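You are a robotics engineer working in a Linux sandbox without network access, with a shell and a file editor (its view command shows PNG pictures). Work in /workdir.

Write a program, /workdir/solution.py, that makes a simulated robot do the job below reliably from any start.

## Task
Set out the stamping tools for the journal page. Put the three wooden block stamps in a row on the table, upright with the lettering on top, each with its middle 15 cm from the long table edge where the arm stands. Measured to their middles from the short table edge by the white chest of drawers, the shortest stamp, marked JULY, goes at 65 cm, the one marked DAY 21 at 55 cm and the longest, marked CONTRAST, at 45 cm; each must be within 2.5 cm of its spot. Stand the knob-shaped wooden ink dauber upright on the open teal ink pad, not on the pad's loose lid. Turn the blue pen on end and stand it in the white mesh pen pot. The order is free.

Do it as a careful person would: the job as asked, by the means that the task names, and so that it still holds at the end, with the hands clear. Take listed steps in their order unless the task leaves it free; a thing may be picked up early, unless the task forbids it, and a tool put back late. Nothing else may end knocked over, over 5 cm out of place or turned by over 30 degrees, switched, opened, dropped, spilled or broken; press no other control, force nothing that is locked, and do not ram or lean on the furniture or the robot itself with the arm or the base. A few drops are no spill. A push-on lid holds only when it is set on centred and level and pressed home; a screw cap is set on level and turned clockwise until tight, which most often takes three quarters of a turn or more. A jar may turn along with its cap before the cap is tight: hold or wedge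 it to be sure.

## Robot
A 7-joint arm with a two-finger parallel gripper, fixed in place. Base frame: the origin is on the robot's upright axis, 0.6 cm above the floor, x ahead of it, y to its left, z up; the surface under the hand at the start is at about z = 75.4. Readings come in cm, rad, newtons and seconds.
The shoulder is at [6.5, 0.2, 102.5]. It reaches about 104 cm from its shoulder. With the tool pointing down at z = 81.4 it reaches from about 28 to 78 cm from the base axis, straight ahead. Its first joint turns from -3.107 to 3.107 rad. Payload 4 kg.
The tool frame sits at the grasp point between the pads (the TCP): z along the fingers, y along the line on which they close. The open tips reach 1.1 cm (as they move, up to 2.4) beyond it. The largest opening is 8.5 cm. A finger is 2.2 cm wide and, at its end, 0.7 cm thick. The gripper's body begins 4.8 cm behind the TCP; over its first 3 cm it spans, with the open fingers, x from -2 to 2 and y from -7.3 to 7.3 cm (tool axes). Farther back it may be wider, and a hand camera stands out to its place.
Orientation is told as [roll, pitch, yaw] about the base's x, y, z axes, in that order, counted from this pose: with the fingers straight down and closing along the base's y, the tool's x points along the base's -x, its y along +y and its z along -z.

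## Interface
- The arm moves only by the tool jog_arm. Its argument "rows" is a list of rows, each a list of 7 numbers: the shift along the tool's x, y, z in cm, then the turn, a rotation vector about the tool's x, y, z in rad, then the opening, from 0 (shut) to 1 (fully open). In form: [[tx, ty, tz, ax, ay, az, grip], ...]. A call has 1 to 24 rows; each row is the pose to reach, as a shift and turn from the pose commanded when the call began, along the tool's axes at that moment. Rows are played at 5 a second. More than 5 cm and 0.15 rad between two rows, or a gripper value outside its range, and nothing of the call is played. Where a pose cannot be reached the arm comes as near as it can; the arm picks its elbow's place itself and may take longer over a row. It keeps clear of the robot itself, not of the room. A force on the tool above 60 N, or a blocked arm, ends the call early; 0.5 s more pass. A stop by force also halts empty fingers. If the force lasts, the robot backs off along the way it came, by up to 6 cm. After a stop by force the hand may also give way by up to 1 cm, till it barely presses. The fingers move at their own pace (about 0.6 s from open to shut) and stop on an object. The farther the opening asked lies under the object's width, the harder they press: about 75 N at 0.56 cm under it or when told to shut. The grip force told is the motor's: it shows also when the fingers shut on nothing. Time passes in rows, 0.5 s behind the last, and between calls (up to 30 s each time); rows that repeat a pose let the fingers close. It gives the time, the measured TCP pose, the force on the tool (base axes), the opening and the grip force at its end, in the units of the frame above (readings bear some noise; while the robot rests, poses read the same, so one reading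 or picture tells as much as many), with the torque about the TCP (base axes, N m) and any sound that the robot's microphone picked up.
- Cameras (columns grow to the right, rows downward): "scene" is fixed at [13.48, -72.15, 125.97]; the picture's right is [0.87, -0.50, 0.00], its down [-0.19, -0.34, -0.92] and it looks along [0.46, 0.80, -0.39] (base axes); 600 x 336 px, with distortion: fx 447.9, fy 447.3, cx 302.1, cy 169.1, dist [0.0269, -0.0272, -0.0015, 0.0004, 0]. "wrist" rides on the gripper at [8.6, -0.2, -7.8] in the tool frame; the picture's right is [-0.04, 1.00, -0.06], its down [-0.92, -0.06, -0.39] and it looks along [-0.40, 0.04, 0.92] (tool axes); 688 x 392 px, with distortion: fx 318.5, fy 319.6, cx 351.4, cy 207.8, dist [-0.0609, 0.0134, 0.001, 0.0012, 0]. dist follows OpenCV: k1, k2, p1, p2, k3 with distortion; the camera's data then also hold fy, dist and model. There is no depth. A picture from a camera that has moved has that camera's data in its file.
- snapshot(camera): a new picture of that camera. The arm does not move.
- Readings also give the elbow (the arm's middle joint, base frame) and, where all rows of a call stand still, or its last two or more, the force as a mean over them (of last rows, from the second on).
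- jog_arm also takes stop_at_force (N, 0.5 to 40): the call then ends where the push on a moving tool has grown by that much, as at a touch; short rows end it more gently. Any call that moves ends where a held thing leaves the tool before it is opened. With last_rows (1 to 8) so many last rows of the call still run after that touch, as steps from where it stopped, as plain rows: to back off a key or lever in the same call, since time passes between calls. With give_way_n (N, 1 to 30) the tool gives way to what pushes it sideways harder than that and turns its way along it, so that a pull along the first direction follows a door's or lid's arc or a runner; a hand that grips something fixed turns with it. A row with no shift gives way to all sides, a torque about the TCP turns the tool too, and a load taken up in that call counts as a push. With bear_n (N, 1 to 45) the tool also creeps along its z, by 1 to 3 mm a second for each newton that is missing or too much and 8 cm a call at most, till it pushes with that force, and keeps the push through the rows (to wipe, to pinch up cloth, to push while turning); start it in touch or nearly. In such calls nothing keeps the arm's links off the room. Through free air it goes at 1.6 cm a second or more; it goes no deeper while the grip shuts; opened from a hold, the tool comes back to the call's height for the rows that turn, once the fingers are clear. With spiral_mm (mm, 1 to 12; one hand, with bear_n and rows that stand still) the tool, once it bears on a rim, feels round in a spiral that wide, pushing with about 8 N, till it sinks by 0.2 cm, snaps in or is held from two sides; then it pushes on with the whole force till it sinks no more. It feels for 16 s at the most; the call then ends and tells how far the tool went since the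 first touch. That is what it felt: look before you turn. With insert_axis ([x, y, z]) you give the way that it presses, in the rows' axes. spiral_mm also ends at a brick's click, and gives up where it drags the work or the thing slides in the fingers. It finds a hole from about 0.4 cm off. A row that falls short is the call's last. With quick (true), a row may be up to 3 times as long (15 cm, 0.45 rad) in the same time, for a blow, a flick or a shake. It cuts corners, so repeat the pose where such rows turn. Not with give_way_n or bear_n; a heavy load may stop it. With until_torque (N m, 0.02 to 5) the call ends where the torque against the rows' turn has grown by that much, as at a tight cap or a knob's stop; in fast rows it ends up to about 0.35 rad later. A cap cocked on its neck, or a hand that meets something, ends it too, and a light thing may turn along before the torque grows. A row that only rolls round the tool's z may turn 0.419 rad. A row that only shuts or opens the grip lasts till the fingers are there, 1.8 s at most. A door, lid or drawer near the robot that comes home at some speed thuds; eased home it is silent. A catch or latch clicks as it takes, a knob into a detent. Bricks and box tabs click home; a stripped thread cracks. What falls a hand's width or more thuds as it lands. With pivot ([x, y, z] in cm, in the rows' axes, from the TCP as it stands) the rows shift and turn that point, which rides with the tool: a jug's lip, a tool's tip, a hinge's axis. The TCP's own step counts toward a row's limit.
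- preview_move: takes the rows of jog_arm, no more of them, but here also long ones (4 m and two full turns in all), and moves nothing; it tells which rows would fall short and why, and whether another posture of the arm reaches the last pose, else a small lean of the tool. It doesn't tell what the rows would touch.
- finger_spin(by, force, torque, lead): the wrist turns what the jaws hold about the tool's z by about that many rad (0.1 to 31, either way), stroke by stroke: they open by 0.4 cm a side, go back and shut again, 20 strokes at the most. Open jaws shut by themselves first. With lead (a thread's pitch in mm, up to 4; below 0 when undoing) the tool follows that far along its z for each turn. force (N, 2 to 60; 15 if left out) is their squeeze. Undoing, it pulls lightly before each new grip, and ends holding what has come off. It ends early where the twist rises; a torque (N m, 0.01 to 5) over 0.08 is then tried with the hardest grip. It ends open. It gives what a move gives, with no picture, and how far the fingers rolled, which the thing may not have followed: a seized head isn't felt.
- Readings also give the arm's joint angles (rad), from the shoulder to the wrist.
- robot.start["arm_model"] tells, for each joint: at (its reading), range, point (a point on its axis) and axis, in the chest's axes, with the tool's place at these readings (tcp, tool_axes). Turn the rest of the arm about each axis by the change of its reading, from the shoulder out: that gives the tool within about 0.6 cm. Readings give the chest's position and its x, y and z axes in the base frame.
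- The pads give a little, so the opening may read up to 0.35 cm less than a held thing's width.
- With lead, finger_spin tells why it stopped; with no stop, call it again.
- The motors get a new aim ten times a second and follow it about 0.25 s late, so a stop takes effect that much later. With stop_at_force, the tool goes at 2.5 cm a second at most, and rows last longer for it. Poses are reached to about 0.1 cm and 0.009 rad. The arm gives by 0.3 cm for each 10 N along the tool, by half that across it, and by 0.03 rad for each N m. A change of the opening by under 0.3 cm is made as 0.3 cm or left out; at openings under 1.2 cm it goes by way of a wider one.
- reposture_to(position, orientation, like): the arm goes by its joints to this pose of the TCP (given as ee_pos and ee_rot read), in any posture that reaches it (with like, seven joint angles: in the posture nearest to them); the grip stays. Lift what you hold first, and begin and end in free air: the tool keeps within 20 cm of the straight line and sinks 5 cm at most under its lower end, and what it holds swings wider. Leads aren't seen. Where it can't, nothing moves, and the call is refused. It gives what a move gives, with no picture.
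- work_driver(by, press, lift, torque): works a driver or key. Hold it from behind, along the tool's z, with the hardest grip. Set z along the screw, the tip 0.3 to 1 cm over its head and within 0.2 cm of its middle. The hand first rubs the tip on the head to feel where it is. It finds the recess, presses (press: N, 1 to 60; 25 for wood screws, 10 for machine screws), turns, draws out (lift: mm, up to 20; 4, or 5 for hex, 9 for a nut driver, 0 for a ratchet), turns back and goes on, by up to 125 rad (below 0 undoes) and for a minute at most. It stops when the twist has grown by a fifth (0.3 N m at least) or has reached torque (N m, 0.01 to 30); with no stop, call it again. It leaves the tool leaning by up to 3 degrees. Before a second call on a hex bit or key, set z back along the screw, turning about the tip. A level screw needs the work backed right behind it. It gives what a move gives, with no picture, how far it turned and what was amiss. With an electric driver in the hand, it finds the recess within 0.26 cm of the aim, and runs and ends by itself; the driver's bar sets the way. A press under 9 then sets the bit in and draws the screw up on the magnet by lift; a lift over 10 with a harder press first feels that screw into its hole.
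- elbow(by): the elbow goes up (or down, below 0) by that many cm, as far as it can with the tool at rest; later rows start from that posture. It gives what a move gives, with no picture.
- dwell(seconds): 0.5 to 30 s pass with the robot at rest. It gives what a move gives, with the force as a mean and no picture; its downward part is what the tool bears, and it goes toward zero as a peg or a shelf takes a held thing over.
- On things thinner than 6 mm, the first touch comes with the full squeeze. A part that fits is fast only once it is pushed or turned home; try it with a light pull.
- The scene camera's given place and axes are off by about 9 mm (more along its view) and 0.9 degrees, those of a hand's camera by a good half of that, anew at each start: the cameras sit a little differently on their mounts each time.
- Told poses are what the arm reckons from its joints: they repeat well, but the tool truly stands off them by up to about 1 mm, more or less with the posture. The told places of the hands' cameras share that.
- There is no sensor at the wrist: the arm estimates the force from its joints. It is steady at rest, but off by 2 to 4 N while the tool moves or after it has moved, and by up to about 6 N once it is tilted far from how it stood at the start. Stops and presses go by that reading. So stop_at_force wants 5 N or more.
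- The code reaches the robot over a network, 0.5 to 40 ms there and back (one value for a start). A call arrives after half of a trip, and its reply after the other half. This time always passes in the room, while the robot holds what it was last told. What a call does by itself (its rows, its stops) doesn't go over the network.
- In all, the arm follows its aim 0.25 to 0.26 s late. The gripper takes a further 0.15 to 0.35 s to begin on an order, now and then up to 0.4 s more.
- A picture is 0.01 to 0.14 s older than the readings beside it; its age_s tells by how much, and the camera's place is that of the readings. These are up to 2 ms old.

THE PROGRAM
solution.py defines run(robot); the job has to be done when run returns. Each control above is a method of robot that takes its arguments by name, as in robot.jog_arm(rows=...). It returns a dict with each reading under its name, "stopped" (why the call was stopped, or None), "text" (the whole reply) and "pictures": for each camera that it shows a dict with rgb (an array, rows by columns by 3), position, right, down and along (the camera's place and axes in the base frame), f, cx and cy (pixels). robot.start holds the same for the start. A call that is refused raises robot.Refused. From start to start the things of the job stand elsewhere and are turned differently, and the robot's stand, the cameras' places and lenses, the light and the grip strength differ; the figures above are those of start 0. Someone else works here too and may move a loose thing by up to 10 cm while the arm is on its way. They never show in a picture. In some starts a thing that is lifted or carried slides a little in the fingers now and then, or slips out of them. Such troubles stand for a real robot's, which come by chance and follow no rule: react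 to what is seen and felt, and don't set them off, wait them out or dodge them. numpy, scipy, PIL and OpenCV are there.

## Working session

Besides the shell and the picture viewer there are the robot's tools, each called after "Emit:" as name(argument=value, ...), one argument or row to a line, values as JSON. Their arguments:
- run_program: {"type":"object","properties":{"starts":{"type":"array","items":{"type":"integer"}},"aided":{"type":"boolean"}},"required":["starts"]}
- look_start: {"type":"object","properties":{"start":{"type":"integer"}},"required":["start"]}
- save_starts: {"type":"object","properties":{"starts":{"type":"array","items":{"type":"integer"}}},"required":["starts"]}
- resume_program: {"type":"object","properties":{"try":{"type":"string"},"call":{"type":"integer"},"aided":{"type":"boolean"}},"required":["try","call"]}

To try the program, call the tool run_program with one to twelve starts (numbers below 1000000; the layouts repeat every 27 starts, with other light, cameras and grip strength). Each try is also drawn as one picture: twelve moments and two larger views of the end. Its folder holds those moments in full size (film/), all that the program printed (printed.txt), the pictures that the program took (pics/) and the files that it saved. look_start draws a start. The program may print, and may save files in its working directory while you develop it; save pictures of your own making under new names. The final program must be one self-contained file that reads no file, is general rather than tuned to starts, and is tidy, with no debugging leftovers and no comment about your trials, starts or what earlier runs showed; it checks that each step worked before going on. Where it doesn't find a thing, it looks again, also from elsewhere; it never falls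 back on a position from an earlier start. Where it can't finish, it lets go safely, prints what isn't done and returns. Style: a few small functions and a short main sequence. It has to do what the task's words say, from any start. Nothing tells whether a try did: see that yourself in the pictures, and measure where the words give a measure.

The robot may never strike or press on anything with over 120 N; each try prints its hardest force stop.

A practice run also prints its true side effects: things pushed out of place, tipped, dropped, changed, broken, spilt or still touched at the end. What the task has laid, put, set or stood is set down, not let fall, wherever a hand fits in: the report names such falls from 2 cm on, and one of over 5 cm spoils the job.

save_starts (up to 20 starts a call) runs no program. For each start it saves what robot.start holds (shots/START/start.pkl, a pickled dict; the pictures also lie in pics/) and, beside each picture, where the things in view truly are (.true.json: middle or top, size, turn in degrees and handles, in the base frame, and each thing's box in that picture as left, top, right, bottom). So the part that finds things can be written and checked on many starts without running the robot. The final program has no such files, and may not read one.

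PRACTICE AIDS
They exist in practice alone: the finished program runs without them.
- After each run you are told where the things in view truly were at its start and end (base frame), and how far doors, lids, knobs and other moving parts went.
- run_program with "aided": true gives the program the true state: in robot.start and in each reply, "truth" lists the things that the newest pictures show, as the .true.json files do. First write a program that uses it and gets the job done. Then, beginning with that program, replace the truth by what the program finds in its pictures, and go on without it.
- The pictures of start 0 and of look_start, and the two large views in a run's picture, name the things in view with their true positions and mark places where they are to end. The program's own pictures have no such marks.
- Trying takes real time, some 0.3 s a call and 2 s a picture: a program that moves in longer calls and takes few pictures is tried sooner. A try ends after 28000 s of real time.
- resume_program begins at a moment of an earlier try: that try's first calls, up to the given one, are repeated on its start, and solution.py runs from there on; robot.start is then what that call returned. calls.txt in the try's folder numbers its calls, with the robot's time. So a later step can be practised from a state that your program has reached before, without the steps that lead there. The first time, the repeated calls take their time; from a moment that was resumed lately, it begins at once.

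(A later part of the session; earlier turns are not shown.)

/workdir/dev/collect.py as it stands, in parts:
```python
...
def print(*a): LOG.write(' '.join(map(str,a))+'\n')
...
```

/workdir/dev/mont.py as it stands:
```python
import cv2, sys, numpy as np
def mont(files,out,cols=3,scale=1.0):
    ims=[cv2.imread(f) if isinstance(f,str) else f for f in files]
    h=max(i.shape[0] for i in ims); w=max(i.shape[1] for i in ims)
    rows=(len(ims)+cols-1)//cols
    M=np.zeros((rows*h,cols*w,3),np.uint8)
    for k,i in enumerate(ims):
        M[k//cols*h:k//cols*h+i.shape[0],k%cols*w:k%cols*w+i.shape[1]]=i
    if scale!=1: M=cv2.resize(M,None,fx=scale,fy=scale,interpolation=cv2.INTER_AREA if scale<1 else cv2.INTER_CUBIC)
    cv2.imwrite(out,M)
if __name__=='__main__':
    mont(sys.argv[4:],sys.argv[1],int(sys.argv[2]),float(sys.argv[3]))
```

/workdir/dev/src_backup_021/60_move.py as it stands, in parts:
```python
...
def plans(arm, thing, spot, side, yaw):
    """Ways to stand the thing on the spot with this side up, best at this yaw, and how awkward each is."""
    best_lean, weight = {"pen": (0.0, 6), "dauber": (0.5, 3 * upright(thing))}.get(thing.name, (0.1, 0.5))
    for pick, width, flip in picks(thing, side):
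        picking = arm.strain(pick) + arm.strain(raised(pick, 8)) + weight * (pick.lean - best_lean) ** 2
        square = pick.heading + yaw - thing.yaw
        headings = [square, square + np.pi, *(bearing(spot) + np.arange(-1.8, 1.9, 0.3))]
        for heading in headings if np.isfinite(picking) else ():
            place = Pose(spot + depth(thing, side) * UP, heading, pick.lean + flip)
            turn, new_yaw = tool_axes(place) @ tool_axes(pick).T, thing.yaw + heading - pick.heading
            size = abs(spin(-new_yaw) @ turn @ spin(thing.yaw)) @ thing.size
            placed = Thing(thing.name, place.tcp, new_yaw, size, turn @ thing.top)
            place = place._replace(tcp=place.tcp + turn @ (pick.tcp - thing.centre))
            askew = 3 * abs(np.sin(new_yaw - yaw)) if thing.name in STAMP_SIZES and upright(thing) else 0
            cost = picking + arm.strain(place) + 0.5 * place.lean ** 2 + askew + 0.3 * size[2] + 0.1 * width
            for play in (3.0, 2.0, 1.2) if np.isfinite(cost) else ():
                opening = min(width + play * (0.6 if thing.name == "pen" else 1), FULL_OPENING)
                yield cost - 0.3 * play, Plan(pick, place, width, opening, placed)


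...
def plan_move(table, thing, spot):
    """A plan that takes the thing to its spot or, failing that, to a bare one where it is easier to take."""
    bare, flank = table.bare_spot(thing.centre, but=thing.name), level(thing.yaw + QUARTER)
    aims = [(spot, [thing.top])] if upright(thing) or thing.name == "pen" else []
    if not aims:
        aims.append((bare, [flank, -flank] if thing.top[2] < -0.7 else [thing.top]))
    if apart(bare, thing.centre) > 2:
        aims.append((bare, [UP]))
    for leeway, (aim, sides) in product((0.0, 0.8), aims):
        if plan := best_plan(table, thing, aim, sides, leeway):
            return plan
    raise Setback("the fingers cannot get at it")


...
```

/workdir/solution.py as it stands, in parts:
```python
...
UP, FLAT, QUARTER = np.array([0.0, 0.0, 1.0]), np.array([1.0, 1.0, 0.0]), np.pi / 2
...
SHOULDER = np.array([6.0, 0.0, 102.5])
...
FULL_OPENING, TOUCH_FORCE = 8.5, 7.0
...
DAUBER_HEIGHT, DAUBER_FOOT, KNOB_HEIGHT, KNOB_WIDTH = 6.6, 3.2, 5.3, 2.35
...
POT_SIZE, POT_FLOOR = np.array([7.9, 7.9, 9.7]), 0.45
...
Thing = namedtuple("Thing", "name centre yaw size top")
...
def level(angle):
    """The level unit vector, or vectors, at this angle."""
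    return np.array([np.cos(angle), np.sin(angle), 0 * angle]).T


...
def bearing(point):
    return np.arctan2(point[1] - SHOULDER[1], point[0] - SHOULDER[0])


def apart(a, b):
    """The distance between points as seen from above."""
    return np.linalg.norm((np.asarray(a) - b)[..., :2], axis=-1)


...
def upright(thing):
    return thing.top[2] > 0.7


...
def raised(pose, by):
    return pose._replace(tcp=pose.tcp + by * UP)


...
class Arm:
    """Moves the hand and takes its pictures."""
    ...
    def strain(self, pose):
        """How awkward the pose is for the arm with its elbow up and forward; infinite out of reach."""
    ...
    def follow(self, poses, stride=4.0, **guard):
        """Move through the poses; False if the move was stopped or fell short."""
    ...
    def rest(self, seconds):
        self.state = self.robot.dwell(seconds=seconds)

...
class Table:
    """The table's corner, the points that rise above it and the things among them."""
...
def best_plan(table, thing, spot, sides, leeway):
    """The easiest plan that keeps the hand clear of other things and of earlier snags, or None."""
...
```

View /tmp/a.png

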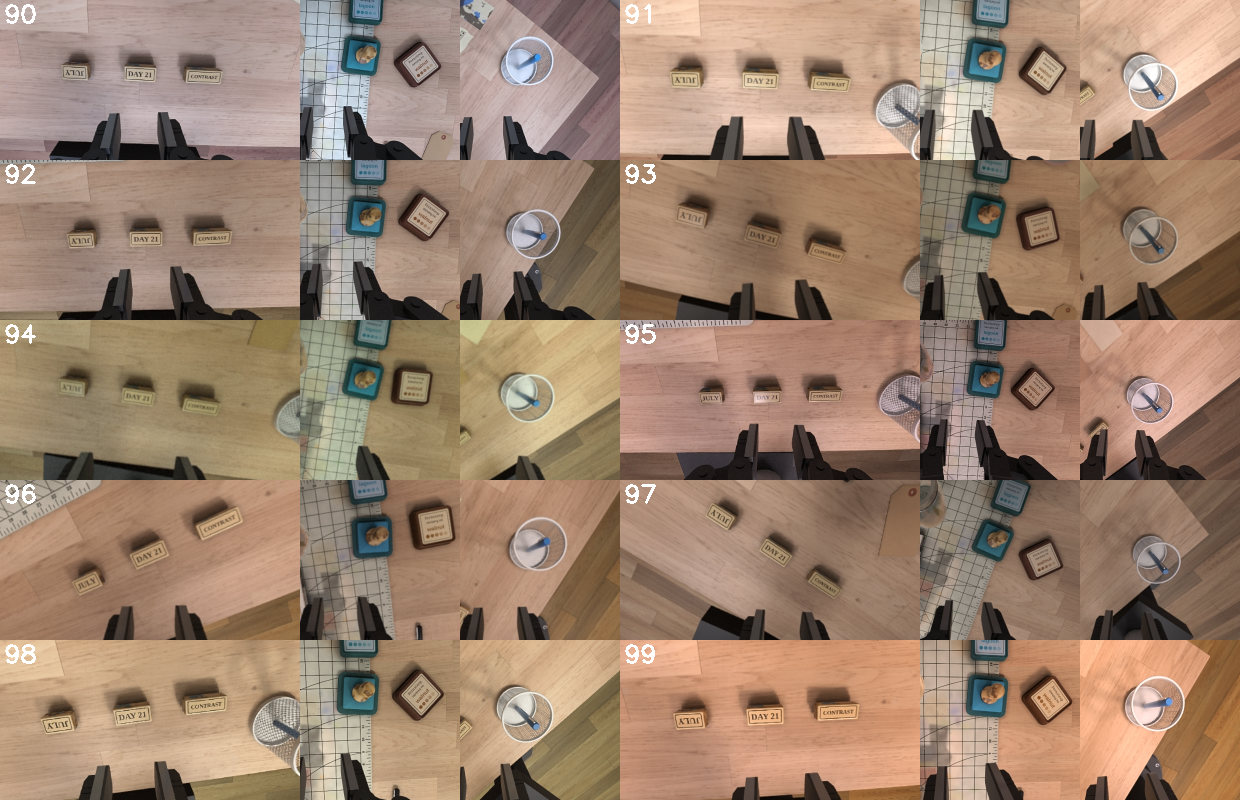

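View /tmp/b.png

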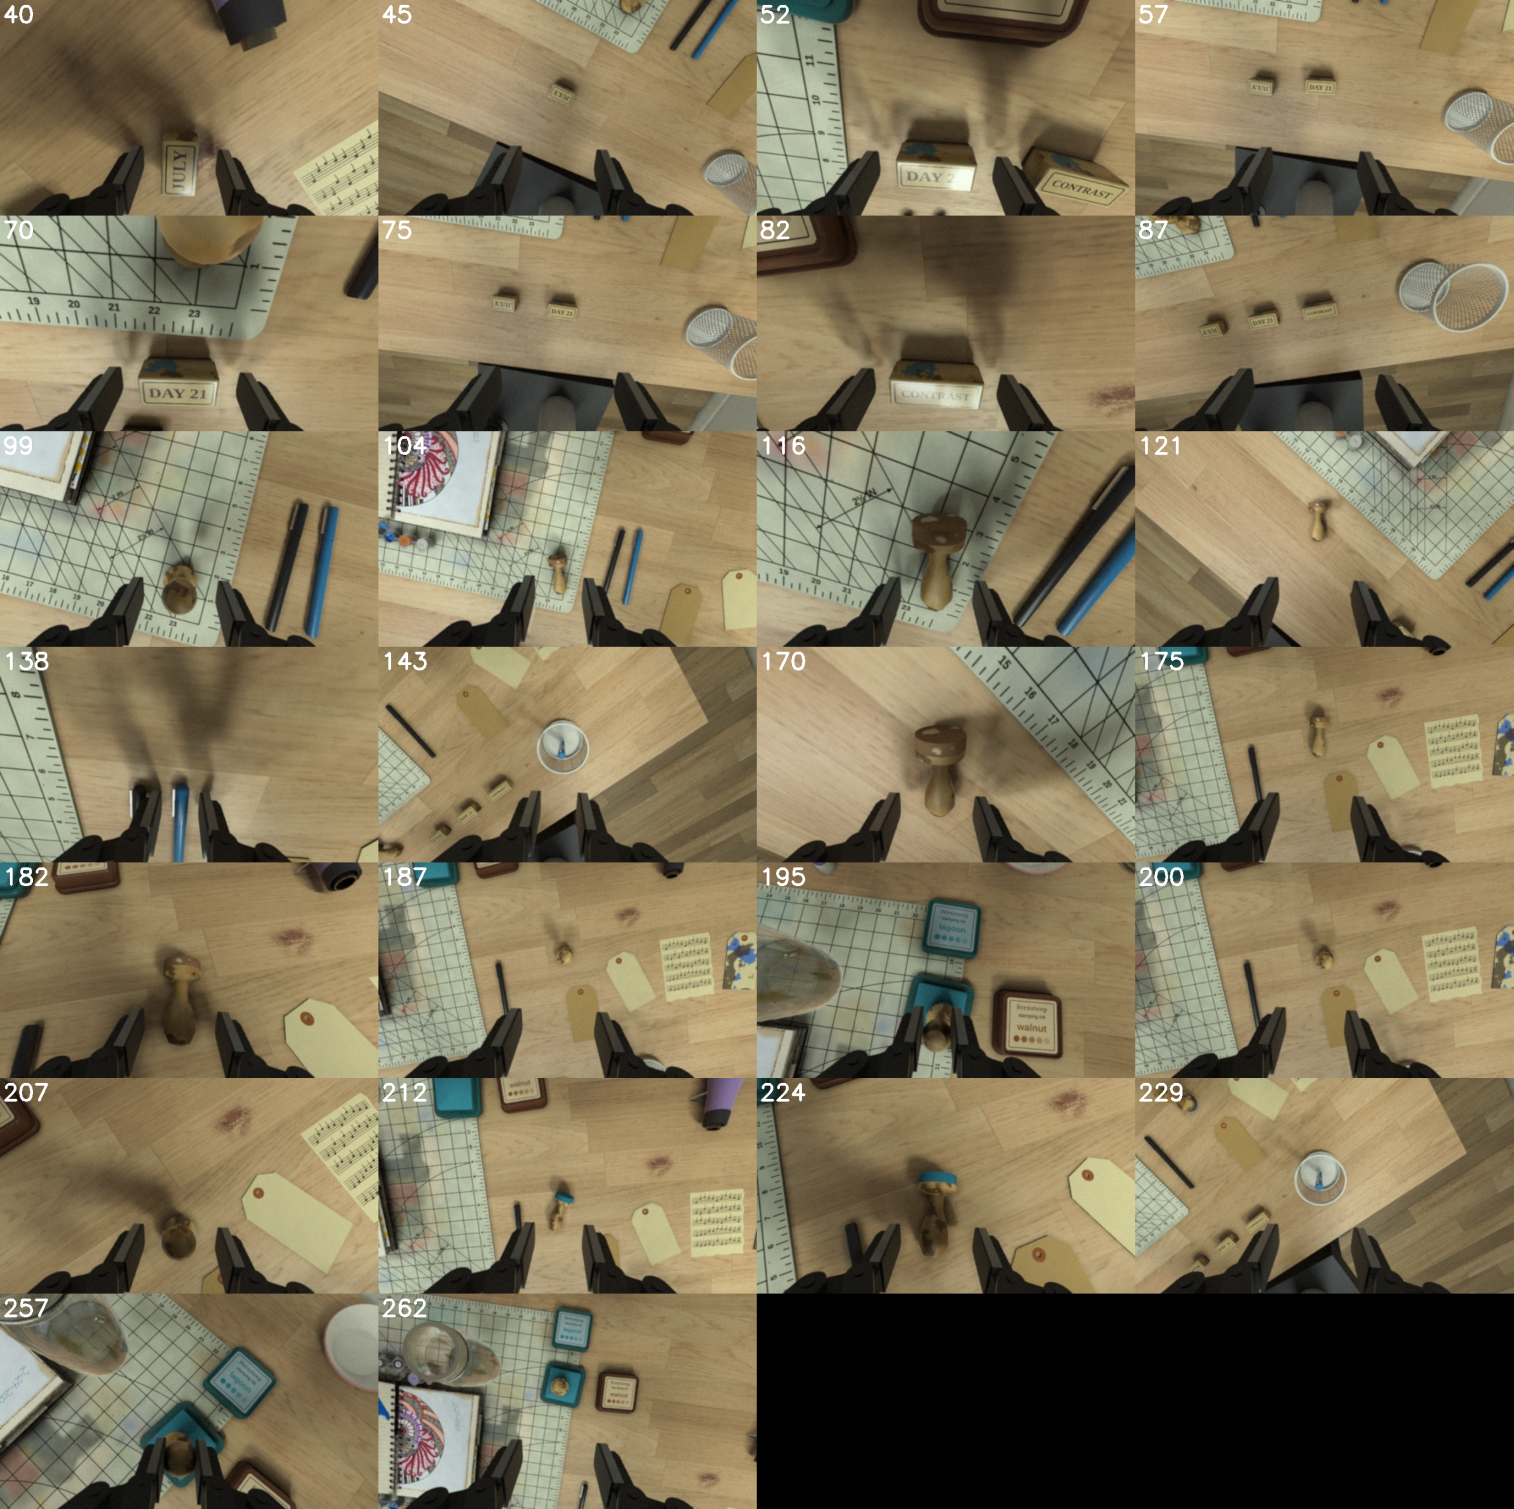

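```bash
cd /workdir && cp -r src dev/src_backup_023 && cd dev && export OMP_NUM_THREADS=1 OPENCV_FOR_THREADS_NUM=1 && cat > feas.py <<'EOF'
from off import *
def fake():
    arm=Arm.__new__(Arm); arm.table_z=76.5; arm.asked=8.5
    t=Table.__new__(Table); t.arm=arm; t.cloud=np.array([[100.,80,1]]); t.things={}; t.snags=[]; t.yaw=0.; return t
def make(kind,p,a):
    if kind=='dauber': return Thing('dauber',p+1.4*UP,a,np.array([6.6,3.2,2.7]),level(a)*0.996-0.09*UP)
    if kind=='side': return Thing('DAY 21',p+1.2*UP,a+QUARTER,np.array([5,2.4,2.4]),level(a))
    if kind=='end': return Thing('DAY 21',p+2.5*UP,a+QUARTER,np.array([2.4,2.4,5]),level(a))
    if kind=='back': return Thing('DAY 21',p+1.2*UP,a+QUARTER,np.array([5,2.4,2.4]),-UP)
    if kind=='pen': return Thing('pen',p+.47*UP,a,np.array([13.3,.95,.95]),level(a))
if __name__=='__main__':
  t=fake()
  for kind in sys.argv[1:]:
    for r in (42,47,52,58):
        p=SHOULDER*FLAT+r*level(0.3); row=''
        for k in range(12):
            th=make(kind,p,0.3+k*np.pi/6); t.things={th.name:th}; aim=p; sides=[th.top]
            if kind=='back': sides=[level(th.yaw+QUARTER),-level(th.yaw+QUARTER)]
            if kind=='pen': t.things['pot']=Thing('pot',np.array([33,-28,4.85]),0.,POT_SIZE,UP); aim=t.goal('pen')
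            row+='#' if best_plan(t,th,aim,sides,0.0) else '.'
        print(kind,r,row,flush=True)
EOF
time (python3 feas.py dauber pen > f0.txt & python3 feas.py side end back > f1.txt; wait); cat f0.txt f1.txt
cd /workdir && cat src/*.py > solution.py && cat >> solution.py <<'EOF'


def run(robot):
    arm = Arm.__new__(Arm); arm.robot, arm.table_z, arm.asked = robot, 76.8, KNOB_WIDTH - 1.3
    arm.rest(0.5)
    def say(s): print(s["stopped"], s["ee_pos"], s["ee_rot"], s["ft_force"], s["opening"], s["finger_force"], [(t["centre"], t.get("tilt")) for t in s.get("truth", []) if t["name"] == "ink dauber"])
    print([(t["centre"], t.get("tilt")) for t in robot.start.get("truth", []) if t["name"] == "ink dauber"]); say(arm.state); print(arm.pose)
    goal = raised(arm.pose, -4)
    for _ in range(3):
        arm.follow([goal], 0.3, stop_at_force=TOUCH_FORCE); say(arm.state)
    print([(t["centre"], t.get("tilt")) for t in robot.snapshot(camera="wrist")["truth"] if t["name"] == "ink dauber"])
EOF
```

```text
dauber 42 ######.#####
dauber 47 ######.#####
dauber 52 ############
dauber 58 ############
pen 42 ############
pen 47 ############
pen 52 ############
pen 58 ############
side 42 #####...####
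side 47 ######.#####
side 52 ######.#####
side 58 ############
end 42 ######.#####
end 47 ######.#####
end 52 ######.#####
end 58 ############
back 42 ############
back 47 ############
back 52 ############
back 58 ############
real	0m46.835s
user	1m20.165s
sys	0m0.943s
```

Emit:
resume_program(
  try="023_start94",
  call=679,
  aided=true,
)

```text
start 94: the program ran to its end; ended at 1115 s after 5 calls; force stops 0; side effects: dauber is still touched; picture: runs/024_start94/film.png
truly, at the start (base frame, cm): rubber stamp middle [70.9, -20.6, 78.0], turned -36.0 degrees; craft table front strip top [30.6, 34.8, 76.8], turned -86.0 degrees; rubber stamp middle [70.8, 2.4, 78.0], turned -81.0 degrees; rubber stamp middle [72.0, -7.0, 78.0], turned -93.0 degrees; ink dauber middle [51.6, 13.2, 80.4], turned -72.0 degrees; teal ink pad middle [82.2, 12.5, 77.8], turned 179.0 degrees; fineliner pen middle [56.8, -0.4, 77.2], turned 97.0 degrees; pen pot middle [37.3, -22.8, 81.7], turned 37.0 degrees; fineliner pen middle [56.0, 3.2, 77.2], turned 92.0 degrees; chipboard tag middle [51.6, -11.8, 76.9], turned -86.0 degrees; pen cap middle [61.4, 3.5, 77.2], turned 92.0 degrees; pen cap middle [62.1, 0.3, 77.2], turned 97.0 degrees
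truly, at the end (base frame, cm): rubber stamp middle [34.3, 15.1, 78.0], turned 94.0 degrees; rubber stamp middle [35.0, 5.0, 78.0], turned -86.0 degrees; rubber stamp middle [35.6, -5.0, 78.0], turned -86.0 degrees; ink dauber middle [81.2, 12.0, 82.0], turned 20.0 degrees; teal ink pad middle [81.8, 12.4, 77.8], turned 180.0 degrees; fineliner pen middle [37.4, -22.7, 83.5], turned -15.0 degrees; pen pot middle [37.3, -22.8, 81.7], turned 37.0 degrees; brown ink pad lid middle [83.0, 1.8, 78.2], turned -83.0 degrees; brown ink pad middle [83.0, 1.8, 77.5], turned -83.0 degrees; teal ink pad lid middle [92.7, 12.9, 77.7], turned -86.0 degrees; jar band middle [82.7, 28.4, 89.1], turned -86.0 degrees; rinse jar middle [82.7, 28.4, 83.4], turned -86.0 degrees; pen cap middle [61.4, 3.5, 77.2], turned 92.0 degrees; pale blue paint lid middle [79.2, 34.8, 78.8], turned to -0.0 degrees (shut 0.0, open 150.0); glue stick cap middle [98.7, 32.2, 84.8], turned -47.0 degrees; glue stick middle [98.7, 32.2, 80.9], turned -47.0 degrees
truly, parts that move: white paint lid turns from 0 (shut) to 150 (open) degrees: -0 at the start, -0 to -0 on the way, -0 at the end; orange paint lid turns from 0 (shut) to 150 (open) degrees: -0 at the start, -0 to -0 on the way, -0 at the end; blue paint lid turns from 0 (shut) to 150 (open) degrees: 125 at the start, 125 to 125 on the way, 125 at the end; mint paint lid turns from 0 (shut) to 150 (open) degrees: -0 at the start, -0 to -0 on the way, -0 at the end; teal paint lid turns from 0 (shut) to 150 (open) degrees: -0 at the start, -0 to -0 on the way, -0 at the end; yellow paint lid turns from 0 (shut) to 150 (open) degrees: -0 at the start, -0 to -0 on the way, -0 at the end; pale blue paint lid turns from 0 (shut) to 150 (open) degrees: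 -0 at the start, -0 to -0 on the way, -0 at the end; journal cover turns from 180 (shut) to 0 (open) degrees: 0.1 at the start, 0.1 to 0.1 on the way, 0.1 at the end
[([81.4, 12.2, 82.1], 11)]
None [81.35, 12.43, 86.82] [0.003, 0.503, -2.977] [-1.2, -1.5, 1.8] 2.21 25.3 [([81.4, 12.2, 82.1], 11)]
Pose(tcp=array([81.35, 12.43, 10.02]), heading=np.float64(0.1631464818846717), lean=np.float64(0.5030019005748133), roll=np.float64(-0.0026284200987565314))
stopped in row 4: the force on the tool changed by as much as was asked; the commanded pose now lies on the row's line, as far along as the tool got [81.48, 12.41, 86.75] [0.002, 0.51, -2.978] [-1.3, -2.4, 2.5] 2.21 24.9 [([81.4, 12.2, 82.0], 9)]
stopped in row 5: the force on the tool changed by as much as was asked; the commanded pose now lies on the row's line, as far along as the tool got [81.46, 12.35, 86.7] [0.005, 0.503, -2.976] [-2.4, -1.8, 2.2] 2.16 25.2 [([81.2, 12.1, 82.0], 7)]
stopped in row 4: the force on the tool changed by as much as was asked; the commanded pose now lies on the row's line, as far along as the tool got [81.46, 12.3, 86.68] [-0.004, 0.506, -2.981] [-3.2, -1.5, 2.7] 2.16 24.7 [([81.2, 12.0, 82.0], 6)]
[([81.2, 12.0, 82.0], 6)]
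```

```bash
cd /workdir && cp solution.py dev/probe94.py && cat src/*.py > solution.py && cmp solution.py runs/023_start94/solution.py && echo restored
```

```text
restored
```

```bash
cd /workdir && python3 - <<'EOF'
def sub(f,a,b):
    s=open(f).read(); assert s.count(a)==1,(f,a); open(f,'w').write(s.replace(a,b))
sub('src/60_move.py','''            cost = picking + arm.strain(place) + 0.5 * place.lean ** 2 + askew + 0.3 * size[2] + 0.1 * width
''','''            cost = picking + arm.strain(place) + 0.5 * place.lean ** 2 + askew + 0.3 * size[2] + 0.1 * width
            cost += 3 * max(0, -placed.top @ level(bearing(spot)))  # With its top to the arm it is hard to stand up.
''')
sub('src/60_move.py','    if apart(bare, thing.centre) > 2:\n','    if apart(bare, thing.centre) > 2 or not upright(thing):\n')
EOF
cd dev && export OMP_NUM_THREADS=1 OPENCV_FOR_THREADS_NUM=1 && cat > feas2.py <<'EOF'
from feas import *
t=fake()
for kind in sys.argv[1:]:
    for r,b in ((42,0.75),(47,0.0),(52,-0.6)):
        p=SHOULDER*FLAT+r*level(b); row=''; t.bare_spot=lambda near,but=None:p
        for k in range(12):
            th=make(kind,p,b+k*np.pi/6); n=0
            try:
                while not upright(th) and n<6: t.things={th.name:th}; th=plan_move(t,th,np.array([37.,0,0])).placed; n+=1
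                row+=str(n)
            except Setback: row+='x'
        print(kind,r,row,flush=True)
EOF
(python3 feas2.py dauber end > f0.txt & python3 feas2.py side back > f1.txt; wait); cat f0.txt f1.txt; cd .. && cat src/*.py > solution.py && awk 'length>118' solution.py; diff solution.py runs/023_start94/solution.py
```

```text
dauber 42 111111211111
dauber 47 111111211111
dauber 52 111111111111
end 42 111111211111
end 47 111111211111
end 52 111111211111
side 42 111112221111
side 47 111111211111
side 52 111111211111
back 42 222222222222
back 47 222222222222
back 52 222222222222
971d970
<             cost += 3 * max(0, -placed.top @ level(bearing(spot)))  # With its top to the arm it is hard to stand up.
1004c1003
<     if apart(bare, thing.centre) > 2 or not upright(thing):
---
>     if apart(bare, thing.centre) > 2:
```

```bash
cd /workdir && cmp solution.py <(cat src/*.py) && echo "solution.py is current"; ls runs | sed 's/_start.*//' | sort -u | tail -3
```

```text
solution.py is current
022
023
024
```

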